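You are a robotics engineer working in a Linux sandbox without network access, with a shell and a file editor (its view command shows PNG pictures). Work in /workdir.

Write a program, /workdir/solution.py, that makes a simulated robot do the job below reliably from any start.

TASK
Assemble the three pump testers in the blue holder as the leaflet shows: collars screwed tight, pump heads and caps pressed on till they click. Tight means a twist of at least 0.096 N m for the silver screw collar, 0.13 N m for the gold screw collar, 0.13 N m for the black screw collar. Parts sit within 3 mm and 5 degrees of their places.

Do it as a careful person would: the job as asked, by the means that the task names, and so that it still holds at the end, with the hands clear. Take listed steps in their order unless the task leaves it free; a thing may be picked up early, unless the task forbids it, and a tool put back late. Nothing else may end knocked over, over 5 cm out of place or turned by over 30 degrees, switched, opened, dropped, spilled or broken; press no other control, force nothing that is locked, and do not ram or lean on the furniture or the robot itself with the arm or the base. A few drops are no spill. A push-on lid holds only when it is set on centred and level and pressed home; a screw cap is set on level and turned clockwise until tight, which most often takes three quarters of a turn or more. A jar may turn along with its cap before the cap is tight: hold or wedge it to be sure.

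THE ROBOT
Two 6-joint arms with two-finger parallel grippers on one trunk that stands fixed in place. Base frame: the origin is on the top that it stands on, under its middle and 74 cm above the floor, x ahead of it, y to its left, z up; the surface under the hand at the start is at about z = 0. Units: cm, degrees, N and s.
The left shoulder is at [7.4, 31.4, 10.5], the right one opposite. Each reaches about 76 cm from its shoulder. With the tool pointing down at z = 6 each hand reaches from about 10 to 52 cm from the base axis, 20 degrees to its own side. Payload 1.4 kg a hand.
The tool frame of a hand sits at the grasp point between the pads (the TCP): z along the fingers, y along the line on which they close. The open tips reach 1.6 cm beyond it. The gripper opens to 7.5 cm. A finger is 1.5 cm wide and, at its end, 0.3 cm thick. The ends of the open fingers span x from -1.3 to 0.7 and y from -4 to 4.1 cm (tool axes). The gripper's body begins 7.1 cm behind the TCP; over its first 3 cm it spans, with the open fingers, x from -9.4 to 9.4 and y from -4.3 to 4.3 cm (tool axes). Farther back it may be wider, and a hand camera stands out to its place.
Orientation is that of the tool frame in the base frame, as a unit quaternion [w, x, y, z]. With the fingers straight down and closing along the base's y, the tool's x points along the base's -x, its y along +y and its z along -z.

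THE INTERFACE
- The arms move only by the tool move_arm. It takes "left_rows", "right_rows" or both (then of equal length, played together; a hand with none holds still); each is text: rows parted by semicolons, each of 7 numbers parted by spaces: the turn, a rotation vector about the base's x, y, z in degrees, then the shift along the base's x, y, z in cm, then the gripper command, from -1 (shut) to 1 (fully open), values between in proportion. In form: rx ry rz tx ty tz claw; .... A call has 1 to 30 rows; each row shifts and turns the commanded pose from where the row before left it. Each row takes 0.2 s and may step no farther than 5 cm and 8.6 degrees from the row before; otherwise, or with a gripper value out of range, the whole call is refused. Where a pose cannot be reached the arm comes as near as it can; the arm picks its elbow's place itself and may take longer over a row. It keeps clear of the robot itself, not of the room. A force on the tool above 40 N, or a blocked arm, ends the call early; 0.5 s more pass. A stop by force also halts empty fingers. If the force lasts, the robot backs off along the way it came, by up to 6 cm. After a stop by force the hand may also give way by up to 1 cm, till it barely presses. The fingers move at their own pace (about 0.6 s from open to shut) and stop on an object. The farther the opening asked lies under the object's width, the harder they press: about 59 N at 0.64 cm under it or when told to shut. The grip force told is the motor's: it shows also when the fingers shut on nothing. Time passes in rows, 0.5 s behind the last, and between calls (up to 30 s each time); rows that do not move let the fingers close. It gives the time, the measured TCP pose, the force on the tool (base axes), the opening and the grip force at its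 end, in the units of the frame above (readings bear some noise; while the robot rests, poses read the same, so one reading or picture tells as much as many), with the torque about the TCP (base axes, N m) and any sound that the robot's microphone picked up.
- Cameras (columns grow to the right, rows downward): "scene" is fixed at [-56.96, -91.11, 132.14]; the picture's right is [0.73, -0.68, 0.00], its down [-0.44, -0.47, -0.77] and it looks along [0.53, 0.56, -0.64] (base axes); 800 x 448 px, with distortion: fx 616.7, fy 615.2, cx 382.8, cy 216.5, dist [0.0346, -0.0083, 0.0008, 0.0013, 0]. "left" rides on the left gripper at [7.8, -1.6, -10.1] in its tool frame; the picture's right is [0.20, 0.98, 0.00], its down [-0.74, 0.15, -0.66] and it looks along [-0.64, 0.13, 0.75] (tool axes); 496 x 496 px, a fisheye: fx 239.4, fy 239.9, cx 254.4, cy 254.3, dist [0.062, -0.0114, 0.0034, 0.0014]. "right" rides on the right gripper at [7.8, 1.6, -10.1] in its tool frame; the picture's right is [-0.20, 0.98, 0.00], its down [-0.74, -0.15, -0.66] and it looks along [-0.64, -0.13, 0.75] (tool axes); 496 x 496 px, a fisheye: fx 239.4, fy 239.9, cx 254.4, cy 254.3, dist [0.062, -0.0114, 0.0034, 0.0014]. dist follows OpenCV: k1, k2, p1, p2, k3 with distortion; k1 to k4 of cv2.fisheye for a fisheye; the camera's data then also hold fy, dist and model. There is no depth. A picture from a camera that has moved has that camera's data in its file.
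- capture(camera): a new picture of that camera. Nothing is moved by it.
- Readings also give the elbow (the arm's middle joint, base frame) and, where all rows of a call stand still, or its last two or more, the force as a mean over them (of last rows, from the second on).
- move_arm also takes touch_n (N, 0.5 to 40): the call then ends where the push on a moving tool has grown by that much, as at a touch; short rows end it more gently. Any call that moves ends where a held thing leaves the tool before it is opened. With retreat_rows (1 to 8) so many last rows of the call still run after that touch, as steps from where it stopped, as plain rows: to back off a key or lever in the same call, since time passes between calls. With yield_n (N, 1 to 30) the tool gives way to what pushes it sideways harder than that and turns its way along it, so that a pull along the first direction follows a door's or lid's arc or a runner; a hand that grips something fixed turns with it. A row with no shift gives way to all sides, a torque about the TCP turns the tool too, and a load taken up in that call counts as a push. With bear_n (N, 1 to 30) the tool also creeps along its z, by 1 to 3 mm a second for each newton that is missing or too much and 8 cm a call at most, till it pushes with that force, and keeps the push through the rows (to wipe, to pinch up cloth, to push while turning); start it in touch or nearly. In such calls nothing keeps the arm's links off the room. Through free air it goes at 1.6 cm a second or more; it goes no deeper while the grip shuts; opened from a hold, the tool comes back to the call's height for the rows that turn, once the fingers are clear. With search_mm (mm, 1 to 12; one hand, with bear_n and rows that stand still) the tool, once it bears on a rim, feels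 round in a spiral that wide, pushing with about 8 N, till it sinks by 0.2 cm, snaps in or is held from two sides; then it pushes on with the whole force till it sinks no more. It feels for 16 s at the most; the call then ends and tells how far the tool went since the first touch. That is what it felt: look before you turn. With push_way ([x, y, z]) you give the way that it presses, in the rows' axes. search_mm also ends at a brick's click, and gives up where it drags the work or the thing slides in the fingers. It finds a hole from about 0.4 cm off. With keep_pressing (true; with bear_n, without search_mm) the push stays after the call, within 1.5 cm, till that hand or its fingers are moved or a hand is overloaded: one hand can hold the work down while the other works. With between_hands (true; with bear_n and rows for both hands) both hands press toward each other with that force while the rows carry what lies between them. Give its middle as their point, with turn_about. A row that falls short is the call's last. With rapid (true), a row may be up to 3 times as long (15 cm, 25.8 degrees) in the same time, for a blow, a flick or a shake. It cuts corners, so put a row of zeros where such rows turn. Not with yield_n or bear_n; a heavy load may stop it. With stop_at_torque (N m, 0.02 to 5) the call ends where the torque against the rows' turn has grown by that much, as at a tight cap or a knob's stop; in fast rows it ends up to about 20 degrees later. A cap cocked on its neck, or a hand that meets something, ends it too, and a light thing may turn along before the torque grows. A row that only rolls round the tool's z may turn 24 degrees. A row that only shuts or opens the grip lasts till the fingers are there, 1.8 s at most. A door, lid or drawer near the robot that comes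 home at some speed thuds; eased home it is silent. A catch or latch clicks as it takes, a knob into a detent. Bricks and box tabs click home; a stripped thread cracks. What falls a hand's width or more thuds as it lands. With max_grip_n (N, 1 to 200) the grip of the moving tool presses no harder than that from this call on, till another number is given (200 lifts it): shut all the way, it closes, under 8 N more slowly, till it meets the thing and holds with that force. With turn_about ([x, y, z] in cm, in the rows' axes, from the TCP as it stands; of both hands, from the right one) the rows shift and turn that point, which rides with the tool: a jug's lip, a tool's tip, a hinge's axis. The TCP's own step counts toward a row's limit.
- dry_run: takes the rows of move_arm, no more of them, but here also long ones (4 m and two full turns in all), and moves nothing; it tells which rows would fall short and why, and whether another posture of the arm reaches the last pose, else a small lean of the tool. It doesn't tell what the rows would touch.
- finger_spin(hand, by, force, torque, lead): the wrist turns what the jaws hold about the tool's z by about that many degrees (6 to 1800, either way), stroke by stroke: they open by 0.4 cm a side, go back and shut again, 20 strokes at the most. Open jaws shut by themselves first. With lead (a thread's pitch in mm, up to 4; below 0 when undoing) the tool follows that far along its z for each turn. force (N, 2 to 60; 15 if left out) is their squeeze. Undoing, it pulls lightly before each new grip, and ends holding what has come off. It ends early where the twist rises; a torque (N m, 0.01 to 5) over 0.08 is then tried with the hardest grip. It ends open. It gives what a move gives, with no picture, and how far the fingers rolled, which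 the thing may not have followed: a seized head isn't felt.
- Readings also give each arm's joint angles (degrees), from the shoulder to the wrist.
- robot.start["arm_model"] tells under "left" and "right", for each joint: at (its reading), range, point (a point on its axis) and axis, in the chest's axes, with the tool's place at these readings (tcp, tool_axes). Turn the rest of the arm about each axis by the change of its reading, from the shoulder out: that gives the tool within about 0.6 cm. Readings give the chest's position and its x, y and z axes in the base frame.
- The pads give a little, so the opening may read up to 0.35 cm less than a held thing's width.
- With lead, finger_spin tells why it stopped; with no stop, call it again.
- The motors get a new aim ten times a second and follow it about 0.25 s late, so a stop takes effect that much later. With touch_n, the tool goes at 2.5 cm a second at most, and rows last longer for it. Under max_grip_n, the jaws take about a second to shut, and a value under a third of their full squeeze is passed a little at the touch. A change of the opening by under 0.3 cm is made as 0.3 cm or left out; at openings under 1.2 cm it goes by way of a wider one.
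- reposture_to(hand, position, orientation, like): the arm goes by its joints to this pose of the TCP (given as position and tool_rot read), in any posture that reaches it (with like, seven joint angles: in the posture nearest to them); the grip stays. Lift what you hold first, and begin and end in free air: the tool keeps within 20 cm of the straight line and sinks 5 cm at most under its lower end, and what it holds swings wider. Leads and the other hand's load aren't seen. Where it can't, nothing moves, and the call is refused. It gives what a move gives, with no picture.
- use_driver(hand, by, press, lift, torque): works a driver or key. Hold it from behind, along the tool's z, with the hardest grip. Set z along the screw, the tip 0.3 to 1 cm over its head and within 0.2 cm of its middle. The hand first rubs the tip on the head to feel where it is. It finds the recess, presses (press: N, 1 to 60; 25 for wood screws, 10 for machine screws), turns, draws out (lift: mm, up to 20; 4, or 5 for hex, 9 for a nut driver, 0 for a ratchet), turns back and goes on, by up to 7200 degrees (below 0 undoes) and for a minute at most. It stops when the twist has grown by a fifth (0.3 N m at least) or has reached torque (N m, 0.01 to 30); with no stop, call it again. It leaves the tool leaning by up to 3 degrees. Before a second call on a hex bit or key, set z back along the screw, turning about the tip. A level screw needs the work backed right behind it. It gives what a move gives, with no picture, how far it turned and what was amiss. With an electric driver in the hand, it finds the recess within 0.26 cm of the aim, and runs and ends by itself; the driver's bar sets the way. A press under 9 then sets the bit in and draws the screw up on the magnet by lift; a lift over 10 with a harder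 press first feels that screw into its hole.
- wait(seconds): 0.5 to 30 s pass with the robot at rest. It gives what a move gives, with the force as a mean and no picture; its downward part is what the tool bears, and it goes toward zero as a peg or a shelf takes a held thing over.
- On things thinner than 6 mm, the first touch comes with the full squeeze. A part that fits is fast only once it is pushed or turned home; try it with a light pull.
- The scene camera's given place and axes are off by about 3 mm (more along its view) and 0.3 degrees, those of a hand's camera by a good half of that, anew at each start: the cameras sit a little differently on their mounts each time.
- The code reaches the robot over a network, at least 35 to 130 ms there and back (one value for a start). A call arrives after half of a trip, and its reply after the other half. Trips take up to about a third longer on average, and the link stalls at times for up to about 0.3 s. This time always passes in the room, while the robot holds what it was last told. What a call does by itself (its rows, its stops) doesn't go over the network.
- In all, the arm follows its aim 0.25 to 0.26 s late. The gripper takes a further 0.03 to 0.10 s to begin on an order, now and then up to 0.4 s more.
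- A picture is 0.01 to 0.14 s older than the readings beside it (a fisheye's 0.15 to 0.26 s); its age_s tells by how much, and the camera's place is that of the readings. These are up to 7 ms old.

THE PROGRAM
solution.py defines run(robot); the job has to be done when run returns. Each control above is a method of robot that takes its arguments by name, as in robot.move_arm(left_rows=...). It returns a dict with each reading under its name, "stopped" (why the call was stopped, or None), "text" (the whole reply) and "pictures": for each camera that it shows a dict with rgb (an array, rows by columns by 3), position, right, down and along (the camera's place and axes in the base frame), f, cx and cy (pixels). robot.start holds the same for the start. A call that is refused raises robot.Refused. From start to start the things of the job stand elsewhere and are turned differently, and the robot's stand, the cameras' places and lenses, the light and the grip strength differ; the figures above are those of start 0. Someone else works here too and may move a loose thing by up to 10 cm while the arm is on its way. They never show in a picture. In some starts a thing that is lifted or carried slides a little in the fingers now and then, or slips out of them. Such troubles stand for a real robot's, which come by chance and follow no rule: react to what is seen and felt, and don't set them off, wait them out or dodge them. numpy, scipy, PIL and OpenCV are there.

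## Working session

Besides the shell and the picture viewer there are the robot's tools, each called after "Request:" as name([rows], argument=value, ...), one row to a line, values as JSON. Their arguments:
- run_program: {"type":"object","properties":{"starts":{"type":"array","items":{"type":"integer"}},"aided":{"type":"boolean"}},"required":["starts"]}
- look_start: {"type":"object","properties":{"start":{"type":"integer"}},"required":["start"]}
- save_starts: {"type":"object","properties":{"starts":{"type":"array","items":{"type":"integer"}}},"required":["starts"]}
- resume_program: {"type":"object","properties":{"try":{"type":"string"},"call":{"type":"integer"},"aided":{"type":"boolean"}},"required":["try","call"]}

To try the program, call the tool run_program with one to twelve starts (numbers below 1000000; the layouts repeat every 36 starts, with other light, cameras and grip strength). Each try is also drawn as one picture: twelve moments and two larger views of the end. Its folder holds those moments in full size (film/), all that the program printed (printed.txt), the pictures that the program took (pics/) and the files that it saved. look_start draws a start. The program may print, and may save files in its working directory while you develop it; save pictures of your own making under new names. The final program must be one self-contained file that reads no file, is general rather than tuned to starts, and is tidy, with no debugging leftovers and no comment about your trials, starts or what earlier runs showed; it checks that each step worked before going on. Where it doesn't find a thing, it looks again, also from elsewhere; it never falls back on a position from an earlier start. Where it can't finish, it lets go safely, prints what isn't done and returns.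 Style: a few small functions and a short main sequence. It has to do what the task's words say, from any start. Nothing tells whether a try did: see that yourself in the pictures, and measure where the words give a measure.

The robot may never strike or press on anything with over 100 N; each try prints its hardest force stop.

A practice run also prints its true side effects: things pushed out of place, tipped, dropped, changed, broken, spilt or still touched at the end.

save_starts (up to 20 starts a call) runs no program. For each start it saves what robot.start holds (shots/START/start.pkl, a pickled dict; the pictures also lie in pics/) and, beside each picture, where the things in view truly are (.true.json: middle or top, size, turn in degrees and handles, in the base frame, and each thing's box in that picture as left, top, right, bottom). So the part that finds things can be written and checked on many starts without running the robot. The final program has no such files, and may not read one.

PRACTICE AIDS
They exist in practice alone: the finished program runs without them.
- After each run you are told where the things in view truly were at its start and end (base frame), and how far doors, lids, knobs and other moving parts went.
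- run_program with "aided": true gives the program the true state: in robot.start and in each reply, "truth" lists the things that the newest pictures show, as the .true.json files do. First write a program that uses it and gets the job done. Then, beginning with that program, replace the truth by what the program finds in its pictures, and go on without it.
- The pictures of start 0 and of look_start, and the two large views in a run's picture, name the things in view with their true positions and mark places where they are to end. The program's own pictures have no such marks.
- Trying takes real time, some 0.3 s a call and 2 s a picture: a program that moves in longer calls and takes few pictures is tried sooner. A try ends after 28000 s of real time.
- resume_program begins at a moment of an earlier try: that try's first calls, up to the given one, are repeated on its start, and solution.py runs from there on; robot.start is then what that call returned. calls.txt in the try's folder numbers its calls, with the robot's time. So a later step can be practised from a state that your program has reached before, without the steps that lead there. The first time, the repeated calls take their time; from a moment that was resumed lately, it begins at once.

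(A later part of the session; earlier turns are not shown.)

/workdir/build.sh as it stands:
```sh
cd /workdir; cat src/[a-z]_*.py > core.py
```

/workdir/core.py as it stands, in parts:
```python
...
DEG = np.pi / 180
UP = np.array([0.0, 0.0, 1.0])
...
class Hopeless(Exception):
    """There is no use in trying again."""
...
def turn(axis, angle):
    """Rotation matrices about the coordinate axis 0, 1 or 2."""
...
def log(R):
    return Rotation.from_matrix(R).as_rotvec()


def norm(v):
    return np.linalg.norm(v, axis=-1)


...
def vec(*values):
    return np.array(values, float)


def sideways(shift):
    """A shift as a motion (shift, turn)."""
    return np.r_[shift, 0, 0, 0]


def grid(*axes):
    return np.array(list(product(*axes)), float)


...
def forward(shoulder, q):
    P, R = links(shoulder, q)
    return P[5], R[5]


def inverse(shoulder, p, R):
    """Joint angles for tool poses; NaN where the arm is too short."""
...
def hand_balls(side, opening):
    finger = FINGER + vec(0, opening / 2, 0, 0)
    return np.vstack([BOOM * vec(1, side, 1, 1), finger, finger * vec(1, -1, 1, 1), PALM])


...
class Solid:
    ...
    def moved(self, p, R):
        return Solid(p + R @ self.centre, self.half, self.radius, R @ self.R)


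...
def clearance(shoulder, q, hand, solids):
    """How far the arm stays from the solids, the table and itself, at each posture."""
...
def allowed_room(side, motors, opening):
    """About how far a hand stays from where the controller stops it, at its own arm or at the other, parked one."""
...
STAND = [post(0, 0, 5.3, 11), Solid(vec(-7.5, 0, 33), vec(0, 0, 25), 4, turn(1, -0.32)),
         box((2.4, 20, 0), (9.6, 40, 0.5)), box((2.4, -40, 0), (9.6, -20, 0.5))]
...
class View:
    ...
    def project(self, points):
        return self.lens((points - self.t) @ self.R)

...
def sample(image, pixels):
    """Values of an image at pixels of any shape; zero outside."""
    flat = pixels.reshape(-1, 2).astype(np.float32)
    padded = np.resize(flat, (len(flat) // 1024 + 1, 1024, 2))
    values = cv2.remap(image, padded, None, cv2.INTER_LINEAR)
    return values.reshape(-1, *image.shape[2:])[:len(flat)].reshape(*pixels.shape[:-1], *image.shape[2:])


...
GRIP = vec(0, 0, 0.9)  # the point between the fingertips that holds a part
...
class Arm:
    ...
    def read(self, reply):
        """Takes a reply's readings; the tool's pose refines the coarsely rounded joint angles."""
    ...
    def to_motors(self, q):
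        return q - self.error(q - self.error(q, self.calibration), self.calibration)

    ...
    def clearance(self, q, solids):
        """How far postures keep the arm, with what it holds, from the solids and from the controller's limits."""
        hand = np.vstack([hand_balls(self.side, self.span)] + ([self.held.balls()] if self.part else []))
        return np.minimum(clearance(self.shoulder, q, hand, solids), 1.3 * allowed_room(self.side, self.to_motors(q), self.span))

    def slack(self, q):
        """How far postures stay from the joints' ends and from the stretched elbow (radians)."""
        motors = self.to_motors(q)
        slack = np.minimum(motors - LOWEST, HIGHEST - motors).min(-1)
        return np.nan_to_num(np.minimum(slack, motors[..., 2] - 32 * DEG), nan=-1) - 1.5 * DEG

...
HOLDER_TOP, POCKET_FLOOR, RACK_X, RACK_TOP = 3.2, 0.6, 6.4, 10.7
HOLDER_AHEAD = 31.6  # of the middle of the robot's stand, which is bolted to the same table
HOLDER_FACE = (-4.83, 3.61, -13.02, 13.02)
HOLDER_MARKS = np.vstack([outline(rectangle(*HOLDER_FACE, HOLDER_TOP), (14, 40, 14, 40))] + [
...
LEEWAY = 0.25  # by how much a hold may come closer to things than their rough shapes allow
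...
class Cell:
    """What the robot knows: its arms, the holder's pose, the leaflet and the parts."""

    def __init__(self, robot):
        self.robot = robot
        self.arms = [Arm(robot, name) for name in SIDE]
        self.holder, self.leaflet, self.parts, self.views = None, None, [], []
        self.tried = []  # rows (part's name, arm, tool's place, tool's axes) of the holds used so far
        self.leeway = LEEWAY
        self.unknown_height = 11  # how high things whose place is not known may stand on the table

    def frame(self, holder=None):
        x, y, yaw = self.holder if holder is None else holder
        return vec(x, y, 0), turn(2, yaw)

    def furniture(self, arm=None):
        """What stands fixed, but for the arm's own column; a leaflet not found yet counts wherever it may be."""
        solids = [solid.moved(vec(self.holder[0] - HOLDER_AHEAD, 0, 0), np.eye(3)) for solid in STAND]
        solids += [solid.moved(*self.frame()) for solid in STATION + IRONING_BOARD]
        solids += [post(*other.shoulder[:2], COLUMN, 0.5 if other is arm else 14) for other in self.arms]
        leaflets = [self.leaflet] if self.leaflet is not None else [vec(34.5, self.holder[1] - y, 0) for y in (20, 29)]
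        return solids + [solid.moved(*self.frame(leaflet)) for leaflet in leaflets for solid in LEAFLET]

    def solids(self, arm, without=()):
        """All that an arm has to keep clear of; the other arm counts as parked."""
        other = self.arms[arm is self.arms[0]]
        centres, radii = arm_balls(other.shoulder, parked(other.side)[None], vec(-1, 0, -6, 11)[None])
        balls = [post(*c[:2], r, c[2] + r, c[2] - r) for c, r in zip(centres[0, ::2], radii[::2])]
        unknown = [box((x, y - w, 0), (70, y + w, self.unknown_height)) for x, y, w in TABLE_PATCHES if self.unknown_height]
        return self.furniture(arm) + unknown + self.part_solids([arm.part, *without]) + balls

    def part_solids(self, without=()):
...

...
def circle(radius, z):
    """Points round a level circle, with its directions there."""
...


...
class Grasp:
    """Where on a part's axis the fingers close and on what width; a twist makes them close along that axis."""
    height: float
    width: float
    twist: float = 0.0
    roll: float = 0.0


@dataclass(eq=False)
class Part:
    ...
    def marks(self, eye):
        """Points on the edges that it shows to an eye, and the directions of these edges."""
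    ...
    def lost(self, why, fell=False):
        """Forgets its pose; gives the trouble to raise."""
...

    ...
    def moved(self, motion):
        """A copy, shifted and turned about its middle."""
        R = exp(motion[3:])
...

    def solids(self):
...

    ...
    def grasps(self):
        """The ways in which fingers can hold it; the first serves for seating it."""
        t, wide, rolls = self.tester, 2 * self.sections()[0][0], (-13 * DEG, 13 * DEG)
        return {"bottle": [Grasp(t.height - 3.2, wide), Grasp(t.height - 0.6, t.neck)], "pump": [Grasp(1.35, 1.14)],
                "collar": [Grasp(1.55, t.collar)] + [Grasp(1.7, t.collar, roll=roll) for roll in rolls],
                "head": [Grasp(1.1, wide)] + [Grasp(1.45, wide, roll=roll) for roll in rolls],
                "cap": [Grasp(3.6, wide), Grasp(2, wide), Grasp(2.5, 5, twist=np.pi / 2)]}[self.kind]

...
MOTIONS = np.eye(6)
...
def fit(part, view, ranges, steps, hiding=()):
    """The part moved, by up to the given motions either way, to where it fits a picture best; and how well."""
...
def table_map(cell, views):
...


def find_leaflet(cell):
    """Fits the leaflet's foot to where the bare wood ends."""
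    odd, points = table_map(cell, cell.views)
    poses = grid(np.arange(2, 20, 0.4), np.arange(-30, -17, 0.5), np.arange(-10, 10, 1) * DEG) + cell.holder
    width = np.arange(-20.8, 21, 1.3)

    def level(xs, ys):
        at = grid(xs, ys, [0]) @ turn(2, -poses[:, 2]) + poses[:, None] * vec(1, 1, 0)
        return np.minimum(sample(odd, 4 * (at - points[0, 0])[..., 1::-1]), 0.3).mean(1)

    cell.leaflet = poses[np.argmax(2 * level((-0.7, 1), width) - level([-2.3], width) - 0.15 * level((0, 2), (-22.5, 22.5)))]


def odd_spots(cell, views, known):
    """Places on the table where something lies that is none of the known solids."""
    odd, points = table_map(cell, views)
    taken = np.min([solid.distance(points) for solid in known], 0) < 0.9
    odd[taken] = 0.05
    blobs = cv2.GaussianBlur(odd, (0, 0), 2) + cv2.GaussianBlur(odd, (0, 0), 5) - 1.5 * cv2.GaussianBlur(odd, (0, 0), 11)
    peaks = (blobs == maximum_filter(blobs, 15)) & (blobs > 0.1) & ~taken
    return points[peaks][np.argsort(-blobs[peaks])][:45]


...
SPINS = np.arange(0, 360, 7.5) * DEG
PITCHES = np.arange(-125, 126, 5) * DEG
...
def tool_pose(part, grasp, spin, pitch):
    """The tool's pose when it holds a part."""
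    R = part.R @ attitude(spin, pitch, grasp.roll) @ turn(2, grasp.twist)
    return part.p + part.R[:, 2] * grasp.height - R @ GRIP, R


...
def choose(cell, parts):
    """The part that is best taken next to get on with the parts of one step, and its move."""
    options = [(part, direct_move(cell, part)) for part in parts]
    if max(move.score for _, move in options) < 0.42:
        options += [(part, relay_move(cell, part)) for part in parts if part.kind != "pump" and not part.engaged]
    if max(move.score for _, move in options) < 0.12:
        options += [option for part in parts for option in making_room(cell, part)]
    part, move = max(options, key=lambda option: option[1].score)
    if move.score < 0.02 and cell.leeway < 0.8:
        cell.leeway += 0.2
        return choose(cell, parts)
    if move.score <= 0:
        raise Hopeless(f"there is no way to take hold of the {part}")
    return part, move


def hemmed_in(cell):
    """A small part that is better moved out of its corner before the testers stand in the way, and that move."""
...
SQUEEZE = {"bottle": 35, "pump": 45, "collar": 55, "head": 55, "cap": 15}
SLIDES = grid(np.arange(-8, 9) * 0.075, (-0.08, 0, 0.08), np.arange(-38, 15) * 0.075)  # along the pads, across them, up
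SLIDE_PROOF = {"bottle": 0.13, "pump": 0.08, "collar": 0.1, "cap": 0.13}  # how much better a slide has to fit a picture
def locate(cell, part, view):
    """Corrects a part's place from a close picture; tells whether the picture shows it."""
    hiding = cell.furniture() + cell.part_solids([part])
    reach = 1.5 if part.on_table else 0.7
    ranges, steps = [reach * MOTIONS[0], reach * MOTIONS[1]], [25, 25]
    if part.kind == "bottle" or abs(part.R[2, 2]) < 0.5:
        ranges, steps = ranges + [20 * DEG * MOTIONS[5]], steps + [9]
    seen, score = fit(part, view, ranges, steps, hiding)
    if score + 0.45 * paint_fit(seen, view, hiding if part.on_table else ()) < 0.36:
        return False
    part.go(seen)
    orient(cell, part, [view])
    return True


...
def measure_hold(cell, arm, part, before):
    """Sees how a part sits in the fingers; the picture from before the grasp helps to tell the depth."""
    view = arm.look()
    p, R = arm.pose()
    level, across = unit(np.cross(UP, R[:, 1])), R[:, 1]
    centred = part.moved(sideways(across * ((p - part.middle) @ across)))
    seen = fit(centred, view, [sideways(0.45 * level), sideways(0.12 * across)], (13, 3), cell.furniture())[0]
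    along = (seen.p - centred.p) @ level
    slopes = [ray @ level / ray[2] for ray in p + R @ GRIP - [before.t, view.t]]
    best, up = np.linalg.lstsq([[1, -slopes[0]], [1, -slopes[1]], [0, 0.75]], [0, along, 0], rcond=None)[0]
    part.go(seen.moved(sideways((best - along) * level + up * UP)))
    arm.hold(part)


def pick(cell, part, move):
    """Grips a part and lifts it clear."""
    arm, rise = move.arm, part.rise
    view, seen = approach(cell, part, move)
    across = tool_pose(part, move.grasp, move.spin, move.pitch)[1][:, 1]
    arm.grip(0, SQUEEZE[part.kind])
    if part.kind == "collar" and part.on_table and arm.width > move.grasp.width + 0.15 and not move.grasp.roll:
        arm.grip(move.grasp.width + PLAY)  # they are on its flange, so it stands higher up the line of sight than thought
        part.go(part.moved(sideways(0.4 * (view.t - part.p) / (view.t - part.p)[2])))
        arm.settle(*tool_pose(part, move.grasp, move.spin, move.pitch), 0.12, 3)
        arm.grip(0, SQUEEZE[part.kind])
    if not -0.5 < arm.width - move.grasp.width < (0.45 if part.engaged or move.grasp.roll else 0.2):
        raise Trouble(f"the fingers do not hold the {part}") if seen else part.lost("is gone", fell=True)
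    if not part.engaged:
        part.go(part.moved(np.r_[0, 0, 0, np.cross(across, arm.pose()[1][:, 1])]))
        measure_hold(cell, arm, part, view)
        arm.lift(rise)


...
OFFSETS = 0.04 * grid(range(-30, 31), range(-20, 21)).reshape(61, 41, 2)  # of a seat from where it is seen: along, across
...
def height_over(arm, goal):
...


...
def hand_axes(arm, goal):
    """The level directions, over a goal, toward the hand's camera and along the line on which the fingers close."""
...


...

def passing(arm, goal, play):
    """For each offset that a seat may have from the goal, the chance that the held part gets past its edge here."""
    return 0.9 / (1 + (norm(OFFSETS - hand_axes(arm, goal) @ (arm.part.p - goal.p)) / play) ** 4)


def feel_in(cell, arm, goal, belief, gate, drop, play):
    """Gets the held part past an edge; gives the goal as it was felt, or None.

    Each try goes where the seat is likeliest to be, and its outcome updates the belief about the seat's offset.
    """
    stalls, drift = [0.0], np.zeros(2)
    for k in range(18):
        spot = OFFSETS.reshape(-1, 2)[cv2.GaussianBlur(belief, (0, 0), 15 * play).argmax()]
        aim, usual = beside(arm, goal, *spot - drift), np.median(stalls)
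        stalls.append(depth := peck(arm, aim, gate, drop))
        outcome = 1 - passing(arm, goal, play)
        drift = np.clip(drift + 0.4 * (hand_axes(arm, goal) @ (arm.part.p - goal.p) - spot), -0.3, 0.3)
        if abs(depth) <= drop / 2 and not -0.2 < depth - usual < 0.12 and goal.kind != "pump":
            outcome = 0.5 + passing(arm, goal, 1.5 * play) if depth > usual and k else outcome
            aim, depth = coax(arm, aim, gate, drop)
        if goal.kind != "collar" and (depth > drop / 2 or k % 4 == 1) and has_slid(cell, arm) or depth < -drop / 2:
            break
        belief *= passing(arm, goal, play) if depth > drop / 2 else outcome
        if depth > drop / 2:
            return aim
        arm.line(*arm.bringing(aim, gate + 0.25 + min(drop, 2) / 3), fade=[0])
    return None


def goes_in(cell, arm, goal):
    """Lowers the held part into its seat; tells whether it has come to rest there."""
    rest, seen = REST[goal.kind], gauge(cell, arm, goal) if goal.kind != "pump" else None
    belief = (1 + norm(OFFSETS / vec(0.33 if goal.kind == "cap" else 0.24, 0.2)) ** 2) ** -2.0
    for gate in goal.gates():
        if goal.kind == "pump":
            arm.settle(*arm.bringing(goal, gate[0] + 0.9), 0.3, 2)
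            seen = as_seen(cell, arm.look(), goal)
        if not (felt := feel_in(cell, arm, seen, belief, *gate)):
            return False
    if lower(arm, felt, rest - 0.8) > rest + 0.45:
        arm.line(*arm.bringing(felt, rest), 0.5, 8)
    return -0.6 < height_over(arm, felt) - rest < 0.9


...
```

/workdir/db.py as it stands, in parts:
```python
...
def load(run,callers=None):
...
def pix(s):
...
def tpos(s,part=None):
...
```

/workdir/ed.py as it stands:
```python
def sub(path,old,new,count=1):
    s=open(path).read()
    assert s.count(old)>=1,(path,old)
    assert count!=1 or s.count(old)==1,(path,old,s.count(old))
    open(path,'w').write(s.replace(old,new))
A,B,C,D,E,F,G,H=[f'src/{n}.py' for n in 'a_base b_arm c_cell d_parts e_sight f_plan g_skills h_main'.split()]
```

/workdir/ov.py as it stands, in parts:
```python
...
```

```bash
cd /workdir && cat > e3.py <<'EOF'
from ed import *
sub(C,'''HOLDER_AHEAD = 31.6  # of the middle of the robot's stand, which is bolted to the same table
''','')
sub(C,'''        solids = [solid.moved(vec(self.holder[0] - HOLDER_AHEAD, 0, 0), np.eye(3)) for solid in STAND]
''','''        solids = [solid.moved(*self.frame(self.stand)) for solid in STAND]
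''')
sub(C,'''        self.holder, self.leaflet, self.parts, self.views = None, None, [], []
''','''        self.holder, self.leaflet, self.stand = None, None, np.zeros(3)  # poses (x, y, yaw) on the table
        self.parts, self.views = [], []
''')
sub(C,'''"""What the robot knows: its arms, the holder's pose, the leaflet and the parts."""''','''"""What the robot knows: its arms, what stands fixed on the table, and the parts."""''')
s=open(E).read()
a=s.index('def find_leaflet('); b=s.index('def odd_spots(')
s=s[:a]+'''def find_fixtures(cell):
    """Fits the leaflet's foot and the plates of the robot's stand to where the bare wood ends."""
    odd, points = table_map(cell, cell.views)

    def level(poses, xs, ys):
        at = grid(xs, ys, [0]) @ turn(2, -poses[:, 2]) + poses[:, None] * vec(1, 1, 0)
        return np.minimum(sample(odd, 4 * (at - points[0, 0])[..., 1::-1]), 0.5).mean(1)

    poses = grid(np.arange(2, 20, 0.4), np.arange(-32, -15, 0.5), np.arange(-12, 13) * DEG) + cell.holder
    width, depth = np.arange(-20.8, 21, 1.3), (0.5, 2, 3.5, 5)
    front = 2 * level(poses, (-0.45, 1.2), width) - level(poses, [-2.05], width)
    sides = level(poses, depth, (-20.3, 20.3)) - level(poses, depth, (-22.5, 22.5))
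    cell.leaflet = poses[np.argmax(front + sides / 2)]
    poses, width = grid(np.arange(-3, 3, 0.1), [0], [0]), np.r_[21:40:1.5, -39:-20:1.5]
    cell.stand = poses[np.argmax(level(poses, (9.1, 9.4), width) - level(poses, (10.2, 10.5), width))]


'''+s[b:]
open(E,'w').write(s)
sub(H,'find_leaflet(cell)','find_fixtures(cell)')
sub(G,'''    if part.kind == "collar" and part.on_table and arm.width > move.grasp.width + 0.15 and not move.grasp.roll:
''','''    if part.kind in FLANGED and part.R[2, 2] > 0.9 and not (part.engaged or move.grasp.roll) and arm.width > move.grasp.width:
''')
sub(G,'''SLIDES = grid(''','''FLANGED = ("pump", "collar")
SLIDES = grid(''')
sub(G,'''        outcome = 1 - passing(arm, goal, play)
        drift = np.clip(drift + 0.4 * (hand_axes(arm, goal) @ (arm.part.p - goal.p) - spot), -0.3, 0.3)
        if abs(depth) <= drop / 2 and not -0.2 < depth - usual < 0.12 and goal.kind != "pump":
            outcome = 0.5 + passing(arm, goal, 1.5 * play) if depth > usual and k else outcome
''','''        at = offset(arm, goal)
        outcome, drift = (1 - passing(at, play)) * (1 - 0.7 * passing(spot, play)), np.clip(drift + 0.4 * (at - spot), -0.3, 0.3)
        if abs(depth) <= drop / 2 and not -0.2 < depth - usual < 0.12 and goal.kind != "pump":
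            outcome = 0.5 + passing(at, 1.5 * play) if depth > usual and k else outcome
''')
sub(G,'''        belief *= passing(arm, goal, play) if depth > drop / 2 else outcome
''','''        belief *= passing(offset(arm, goal), play) if depth > drop / 2 else outcome
''')
sub(G,'''def passing(arm, goal, play):
    """For each offset that a seat may have from the goal, the chance that the held part gets past its edge here."""
    return 0.9 / (1 + (norm(OFFSETS - hand_axes(arm, goal) @ (arm.part.p - goal.p)) / play) ** 4)
''','''def offset(arm, goal):
    return hand_axes(arm, goal) @ (arm.part.p - goal.p)


def passing(at, play):
    """For each offset that a seat may have, the chance that a part gets past its edge at a given offset."""
    return 0.9 / (1 + (norm(OFFSETS - at) / play) ** 4)
''')
sub(G,'''    return -0.6 < height_over(arm, felt) - rest < 0.9
''','''    return (-0.09 if goal.kind == "head" else -0.6) < height_over(arm, felt) - rest < 0.9  # a head sinks deeper beside its stem
''')
sub(G,'''    seen = fit(centred, view, [sideways(0.45 * level), sideways(0.12 * across)], (13, 3), cell.furniture())[0]
''','''    seen, score = fit(centred, view, [sideways(0.45 * level), sideways(0.12 * across)], (13, 3), cell.furniture())
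    seen = seen if score > 0.12 else centred
''')
sub(F,'''    if move.score <= 0:
        raise Hopeless(f"there is no way to take hold of the {part}")
''','''    if move.score <= 0:
        cell.leeway = LEEWAY
        if part.on_table and not part.missed:
            raise part.lost("cannot be reached where it seems to be")
        raise Hopeless(f"there is no way to take hold of the {part}")
''')
sub(G,'''    ranges, steps = [reach * MOTIONS[0], reach * MOTIONS[1]], [25, 25]
    if part.kind == "bottle" or abs(part.R[2, 2]) < 0.5:
        ranges, steps = ranges + [20 * DEG * MOTIONS[5]], steps + [9]
''','''    ranges, steps = [reach * MOTIONS[0], reach * MOTIONS[1]], [25, 25]
    if part.kind == "bottle" or abs(part.R[2, 2]) < 0.5:
        angle = 90 if part.kind == "head" else 20  # from afar, a lying head looks much the same whichever way it points
        ranges, steps = ranges + [angle * DEG * MOTIONS[5]], steps + [angle // 5 * 2 + 1]
''')
EOF
python3 e3.py && sh build.sh && cat > s18.py <<'EOF'
import db,sys,time
from db import *
np.set_printoptions(precision=2,suppress=True,linewidth=200)
S=load('038_start93',['approach']); ims=[]
for s in S:
    p=s['p']; cell=s['cell']; cell.stand=np.zeros(3)
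    if p.kind=='head' and abs(p.R[2,2])<0.5:
        v=pix(s); R0=p.R.copy(); hid=cell.furniture()+cell.part_solids([p])
        sc=[fit(p.moved(MOTIONS[5]*a*DEG),v,[1.5*MOTIONS[0],1.5*MOTIONS[1]],[25,25],hid)[1] for a in range(0,180,15)]
        t=time.time(); ok=locate(cell,p,v); print(s['n'],ok,log(p.R@R0.T)/DEG,np.array(sc),tpos(s)[1]['yaw'],np.arctan2(p.R[1,2],p.R[0,2])/DEG,'%.1fs'%(time.time()-t))
        im=cv2.resize(np.uint8(v.rgb[...,::-1]),None,fx=5,fy=5,interpolation=cv2.INTER_CUBIC); c=np.int32(5*v.project(p.middle))
        raw=im[c[1]-130:c[1]+130,c[0]-130:c[0]+130].copy()
        for m in v.project(p.marks(v.t)[0]): cv2.circle(im,tuple(np.int32(5*m+2)),1,(0,0,255),-1)
        ims.append(np.vstack([raw,im[c[1]-130:c[1]+130,c[0]-130:c[0]+130]]))
cv2.imwrite('v/b.png',np.hstack(ims))
EOF
python3 s18.py
```

```text
1028 True [-0.    0.    1.17] [0.3  0.27 0.18 0.21 0.2  0.27 0.39 0.23 0.2  0.19 0.14 0.23] -18.0 -13.828124999999993 0.1s
1066 True [0.   0.   0.55] [0.32 0.29 0.18 0.2  0.2  0.35 0.42 0.29 0.19 0.19 0.15 0.23] -18.0 -13.28124999999999 0.1s
1100 True [0.  0.  5.7] [0.25 0.21 0.15 0.2  0.25 0.31 0.06 0.22 0.18 0.2  0.21 0.2 ] 34.0 43.38375981756253 0.1s
```

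View /workdir/v/b.png

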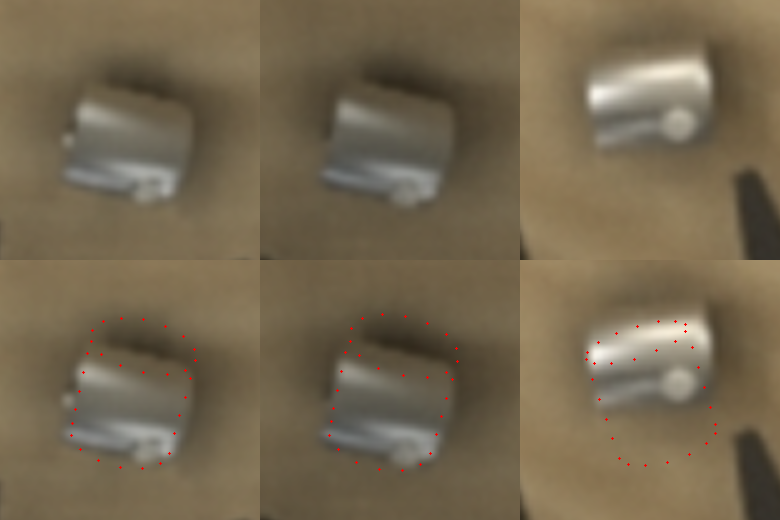

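```bash
cd /workdir && cat > e4.py <<'EOF'
from ed import *
sub(G,'''    ranges, steps = [reach * MOTIONS[0], reach * MOTIONS[1]], [25, 25]
    if part.kind == "bottle" or abs(part.R[2, 2]) < 0.5:
        angle = 90 if part.kind == "head" else 20  # from afar, a lying head looks much the same whichever way it points
        ranges, steps = ranges + [angle * DEG * MOTIONS[5]], steps + [angle // 5 * 2 + 1]
    seen, score = fit(part, view, ranges, steps, hiding)
''','''    ranges, steps, guesses = [reach * MOTIONS[0], reach * MOTIONS[1]], [25, 25], [part]
    if part.kind == "bottle" or abs(part.R[2, 2]) < 0.5:
        ranges, steps = ranges + [20 * DEG * MOTIONS[5]], steps + [9]
        if part.kind == "head":  # from afar, a lying head looks much the same whichever way it points
            guesses += [part.moved(angle * DEG * MOTIONS[5]) for angle in (-45, 45, 90)]
    seen, score = max((fit(guess, view, ranges, steps, hiding) for guess in guesses), key=lambda found: found[1])
''')
sub(D,'''    """Where on a part's axis the fingers close and on what width; a twist makes them close along that axis."""
    height: float
    width: float
    twist: float = 0.0
    roll: float = 0.0
''','''    """Where on a part's axis the fingers close and on what width; a twist makes them close along that axis."""
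    height: float
    width: float
    twist: float = 0.0
    roll: float = 0.0
    short: float = 0.0  # by how much they stop short, to pinch with their very ends
''')
sub(D,'''"head": [Grasp(1.1, wide)] + [''','''"head": [Grasp(1.1, wide), Grasp(0.9, wide, short=0.4)] + [''')
sub(F,'''    return part.p + part.R[:, 2] * grasp.height - R @ GRIP, R
''','''    return part.p + part.R[:, 2] * grasp.height - R @ (GRIP + grasp.short * UP), R
''')
EOF
python3 e4.py && sh build.sh && python3 s18.py && cat > s19.py <<'EOF'
import db,sys,time
from db import *
np.set_printoptions(precision=2,suppress=True,linewidth=200)
for run in ('038_start98','037_start62'):
    S=load(run); cell=S[-1]['cell']; cell.stand=np.zeros(3); p=[p for p in cell.parts if str(p)=='serum head'][0]
    print(run,p.p,tpos(S[-1],p)[0],S[-1]['off'])
    for o in cell.parts:
        if o is not p and not o.done: o.p=None
    spin,pitch=grid(SPINS,PITCHES).T
    for arm in cell.arms:
      for g in (Grasp(1.1,1.5),Grasp(0.9,1.5,short=0.4),Grasp(1.2,1.5,short=0.55),Grasp(1.45,1.5,roll=0.23),Grasp(1.45,1.5,roll=-0.23),Grasp(1.2,1.5,roll=0.23,short=0.4),Grasp(1.2,1.5,roll=-0.23,short=0.4)):
       for play in (1.2,0.6):
        P,R=tool_pose(p,g,spin,pitch); q=inverse(arm.shoulder,P,R); ok=arm.slack(q)>0
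        if not ok.any(): continue
        q=q[ok]; cl=clearance(arm.shoulder,q,hand_balls(arm.side,1.5+play),cell.solids(arm,[p])); al=allowed_room(arm.side,arm.to_motors(q),1.5+play)
        al=np.where(cl>-0.2,al,-9); k=al.argmax(); print('  ',arm.name,g,play,'%.2f clear %.2f'%(al[k],cl[k]),spin[ok][k]/DEG,pitch[ok][k]/DEG, forward(arm.nominal,arm.to_motors(q[k]))[0]-P[ok][k])
EOF
python3 s19.py | sed 's/Grasp//;s/height=//;s/width=1.5, twist=0.0, //'
```

```text
1028 True [ 0.  -0.  85.7] [0.3  0.27 0.18 0.21 0.2  0.27 0.39 0.23 0.2  0.19 0.14 0.23] -18.0 70.703125 0.1s
1066 True [-0.   -0.   85.16] [0.32 0.29 0.18 0.2  0.2  0.35 0.42 0.29 0.19 0.19 0.15 0.23] -18.0 71.328125 0.1s
1100 True [0.  0.  5.7] [0.25 0.21 0.15 0.2  0.25 0.31 0.06 0.22 0.18 0.2  0.21 0.2 ] 34.0 43.38375981756253 0.1s
038_start98 [10.5  24.17  0.  ] [10.7  23.87  0.8 ] [ 0.7  -0.17  0.  ]
   left (1.1, roll=0.0, short=0.0) 1.2 -0.18 clear 0.09 7.499999999999999 -20.0 [ 0.63 -1.03 -0.46]
   left (1.1, roll=0.0, short=0.0) 0.6 -0.11 clear -0.05 29.999999999999996 -35.0 [ 0.78 -0.31 -0.84]
   left (0.9, roll=0.0, short=0.4) 1.2 -0.03 clear 0.00 7.499999999999999 -25.0 [ 0.62 -0.94 -0.62]
   left (0.9, roll=0.0, short=0.4) 0.6 0.09 clear 0.07 29.999999999999996 -35.0 [ 0.78 -0.3  -0.84]
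   left (1.2, roll=0.0, short=0.55) 1.2 0.02 clear 0.08 7.499999999999999 -25.0 [ 0.61 -0.94 -0.61]
   left (1.2, roll=0.0, short=0.55) 0.6 0.11 clear 0.29 29.999999999999996 -40.0 [ 0.69 -0.26 -0.98]
   left (1.45, roll=0.23, short=0.0) 1.2 -0.35 clear 0.17 29.999999999999996 -20.0 [ 0.71 -0.89 -0.56]
   left (1.45, roll=0.23, short=0.0) 0.6 -0.21 clear -0.16 37.5 -40.0 [ 0.67 -0.3  -1.06]
   left (1.45, roll=-0.23, short=0.0) 1.2 -0.11 clear -0.15 14.999999999999998 -29.999999999999996 [ 0.77 -0.41 -0.69]
   left (1.45, roll=-0.23, short=0.0) 0.6 -0.03 clear 0.02 14.999999999999998 -29.999999999999996 [ 0.77 -0.41 -0.69]
   left (1.2, roll=0.23, short=0.4) 1.2 -0.15 clear -0.18 45.0 -40.0 [ 0.71 -0.09 -1.05]
   left (1.2, roll=0.23, short=0.4) 0.6 0.03 clear -0.04 37.5 -40.0 [ 0.67 -0.29 -1.06]
   left (1.2, roll=-0.23, short=0.4) 1.2 -0.13 clear -0.04 14.999999999999998 -29.999999999999996 [ 0.77 -0.39 -0.7 ]
   left (1.2, roll=-0.23, short=0.4) 0.6 -0.00 clear -0.18 14.999999999999998 -25.0 [ 0.83 -0.39 -0.54]
   right (1.1, roll=0.0, short=0.0) 1.2 0.26 clear 0.04 337.5 -40.0 [ 1.29 -0.33  0.79]
   right (1.1, roll=0.0, short=0.0) 0.6 0.38 clear 0.15 337.5 -40.0 [ 1.29 -0.33  0.79]
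   right (0.9, roll=0.0, short=0.4) 1.2 0.49 clear 0.29 337.5 -40.0 [ 1.29 -0.34  0.8 ]
   right (0.9, roll=0.0, short=0.4) 0.6 0.61 clear 0.30 337.5 -40.0 [ 1.29 -0.34  0.8 ]
   right (1.2, roll=0.0, short=0.55) 1.2 0.58 clear 0.30 337.5 -40.0 [ 1.28 -0.35  0.79]
   right (1.2, roll=0.0, short=0.55) 0.6 0.72 clear 0.07 330.0 -45.0 [ 1.32 -0.32  0.71]
   right (1.45, roll=0.23, short=0.0) 1.2 0.33 clear 0.25 345.0 -40.0 [ 1.28 -0.35  0.76]
   right (1.45, roll=0.23, short=0.0) 0.6 0.41 clear 0.32 345.0 -40.0 [ 1.28 -0.35  0.76]
   right (1.45, roll=-0.23, short=0.0) 1.2 0.19 clear 0.39 322.5 -40.0 [ 1.31 -0.33  0.73]
   right (1.45, roll=-0.23, short=0.0) 0.6 0.37 clear 0.41 322.5 -40.0 [ 1.31 -0.33  0.73]
   right (1.2, roll=0.23, short=0.4) 1.2 0.56 clear 0.33 345.0 -40.0 [ 1.28 -0.35  0.76]
   right (1.2, roll=0.23, short=0.4) 0.6 0.64 clear 0.42 345.0 -40.0 [ 1.28 -0.35  0.76]
   right (1.2, roll=-0.23, short=0.4) 1.2 0.44 clear 0.46 322.5 -40.0 [ 1.31 -0.34  0.73]
   right (1.2, roll=-0.23, short=0.4) 0.6 0.62 clear 0.52 322.5 -40.0 [ 1.31 -0.34  0.73]
037_start62 [10.5  23.92  0.  ] [10.67 23.87  0.8 ] [ 0.73 -0.17  0.  ]
   left (1.1, roll=0.0, short=0.0) 1.2 -0.26 clear 0.04 14.999999999999998 -20.0 [ 0.64 -0.87 -0.43]
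   left (1.1, roll=0.0, short=0.0) 0.6 -0.20 clear -0.07 29.999999999999996 -35.0 [ 0.68 -0.35 -0.81]
   left (0.9, roll=0.0, short=0.4) 1.2 -0.13 clear 0.25 7.499999999999999 -25.0 [ 0.52 -0.93 -0.61]
   left (0.9, roll=0.0, short=0.4) 0.6 -0.01 clear 0.08 29.999999999999996 -35.0 [ 0.68 -0.34 -0.81]
   left (1.2, roll=0.0, short=0.55) 1.2 -0.07 clear 0.32 7.499999999999999 -25.0 [ 0.52 -0.92 -0.61]
   left (1.2, roll=0.0, short=0.55) 0.6 0.03 clear 0.28 29.999999999999996 -35.0 [ 0.68 -0.33 -0.81]
   left (1.45, roll=0.23, short=0.0) 1.2 -0.40 clear -0.16 45.0 -35.0 [ 0.71 -0.22 -0.89]
   left (1.45, roll=0.23, short=0.0) 0.6 -0.27 clear 0.53 29.999999999999996 -20.0 [ 0.63 -0.88 -0.57]
   left (1.45, roll=-0.23, short=0.0) 1.2 -0.40 clear -0.07 22.5 -40.0 [ 0.57 -0.28 -0.92]
   left (1.45, roll=-0.23, short=0.0) 0.6 -0.08 clear -0.08 14.999999999999998 -25.0 [ 0.74 -0.45 -0.52]
   left (1.2, roll=0.23, short=0.4) 1.2 -0.24 clear -0.01 45.0 -40.0 [ 0.63 -0.14 -1.01]
   left (1.2, roll=0.23, short=0.4) 0.6 -0.10 clear 0.27 45.0 -40.0 [ 0.63 -0.14 -1.01]
   left (1.2, roll=-0.23, short=0.4) 1.2 -0.04 clear -0.18 14.999999999999998 -29.999999999999996 [ 0.67 -0.42 -0.68]
   left (1.2, roll=-0.23, short=0.4) 0.6 0.04 clear -0.18 14.999999999999998 -29.999999999999996 [ 0.67 -0.42 -0.68]
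   right (1.1, roll=0.0, short=0.0) 1.2 0.38 clear 0.04 337.5 -40.0 [ 1.41 -0.37  0.62]
   right (1.1, roll=0.0, short=0.0) 0.6 0.50 clear 0.15 337.5 -40.0 [ 1.41 -0.37  0.62]
   right (0.9, roll=0.0, short=0.4) 1.2 0.61 clear 0.29 337.5 -40.0 [ 1.41 -0.38  0.62]
   right (0.9, roll=0.0, short=0.4) 0.6 0.73 clear 0.34 337.5 -40.0 [ 1.41 -0.38  0.62]
   right (1.2, roll=0.0, short=0.55) 1.2 0.70 clear 0.07 330.0 -45.0 [ 1.44 -0.35  0.56]
   right (1.2, roll=0.0, short=0.55) 0.6 0.85 clear 0.07 330.0 -45.0 [ 1.44 -0.35  0.56]
   right (1.45, roll=0.23, short=0.0) 1.2 0.45 clear 0.25 345.0 -40.0 [ 1.41 -0.37  0.6 ]
   right (1.45, roll=0.23, short=0.0) 0.6 0.53 clear 0.32 345.0 -40.0 [ 1.41 -0.37  0.6 ]
   right (1.45, roll=-0.23, short=0.0) 1.2 0.32 clear 0.39 322.5 -40.0 [ 1.43 -0.37  0.57]
   right (1.45, roll=-0.23, short=0.0) 0.6 0.50 clear 0.41 322.5 -40.0 [ 1.43 -0.37  0.57]
   right (1.2, roll=0.23, short=0.4) 1.2 0.68 clear 0.33 345.0 -40.0 [ 1.4  -0.37  0.6 ]
   right (1.2, roll=0.23, short=0.4) 0.6 0.76 clear 0.42 345.0 -40.0 [ 1.4  -0.37  0.6 ]
   right (1.2, roll=-0.23, short=0.4) 1.2 0.56 clear 0.46 322.5 -40.0 [ 1.43 -0.37  0.57]
   right (1.2, roll=-0.23, short=0.4) 0.6 0.75 clear 0.52 322.5 -40.0 [ 1.43 -0.37  0.57]
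```

```bash
cd /workdir && ls && sh build.sh && wc -l core.py src/*.py && cat solution.py && ls runs | tail -20
```

```text
__pycache__
a.txt
aid.py
b.txt
build.sh
cal1.py
cell0.pkl
cell19.pkl
cell33.pkl
cell6.pkl
cell8.pkl
cell8r.pkl
cells
core.py
crop.py
db.py
dev.py
dev_solution.py
dv.py
e1.py
e2.py
e3.py
e4.py
ed.py
edges.pkl
fake.py
geo.py
hold.py
j1.py
j2.py
j3.py
j4.py
j5.py
k1.py
k2.py
k3.py
k4.py
k5.py
k6.py
k7.py
k8.py
k9.py
kin.py
m1.py
m2.py
m3.py
m4.py
mem.txt
mkviews.py
mont.py
n1.py
n2.py
n3.py
n4.py
n5.py
n6.py
o1.txt
o2.txt
ov.py
p1.py
p1_030_start62.pkl
p1_031_start52.pkl
p2.py
p3.py
p3_030_start62.pkl
p3_031_start52.pkl
p4.py
p5.py
p6.py
pa1.py
pa2.py
pa3.py
pa4.py
pa5.py
pics
plotl.py
poses.pkl
poses2.pkl
q1.py
q2.py
q3.py
q4.py
q5.py
r1.py
r1a.pkl
r1b.pkl
r2.py
r3.py
r4.py
runs
s1.pkl
s1.py
s10.py
s11.py
s12.py
s13.py
s14.py
s15.py
s16.pkl
s16.py
s17.py
s18.py
s19.py
s2.py
s3.pkl
s3.py
s4.pkl
s4.py
s5.py
s6.py
s7.py
s8.py
s9.py
seg.py
shots
shotsdb.py
solution.py
src
src_old1
src_old10
src_old11
src_old2
src_old3
src_old4
src_old5
src_old6
src_old7
src_old8
src_old9
start0
t1.py
t2.py
t3.py
t4.py
t5.py
t6.py
t7.py
t8.py
t9.py
tr.py
truth.py
u1.py
u10.py
u11.py
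u12.py
u13.py
u2.py
u3.py
u4.py
u5.py
u6.py
u7.py
u8.py
u9.py
v
views.pkl
w1.py
w10.pkl
w10.py
w11.py
w12.py
w13.py
w14.py
w15.py
w2.py
w3.py
w4.py
w5.py
w6.py
w7.py
w8.py
w9.py
xp.py
z1.py
z10.py
z2.py
z3.py
z4.py
z5.pkl
z5.py
z6.py
z7.py
z8.py
z9.py
  2118 core.py
   332 src/a_base.py
   326 src/b_arm.py
   335 src/c_cell.py
   187 src/d_parts.py
   228 src/e_sight.py
   195 src/f_plan.py
   389 src/g_skills.py
   126 src/h_main.py
  4236 total
import sys;sys.path.insert(0,'/workdir')
import core,tr
run=tr.guard(core.run)
037_start56
037_start57
037_start58
037_start59
037_start62
037_start75
037_start84
037_start88
038_start60
038_start61
038_start63
038_start64
038_start65
038_start66
038_start68
038_start69
038_start70
038_start71
038_start93
038_start98
```

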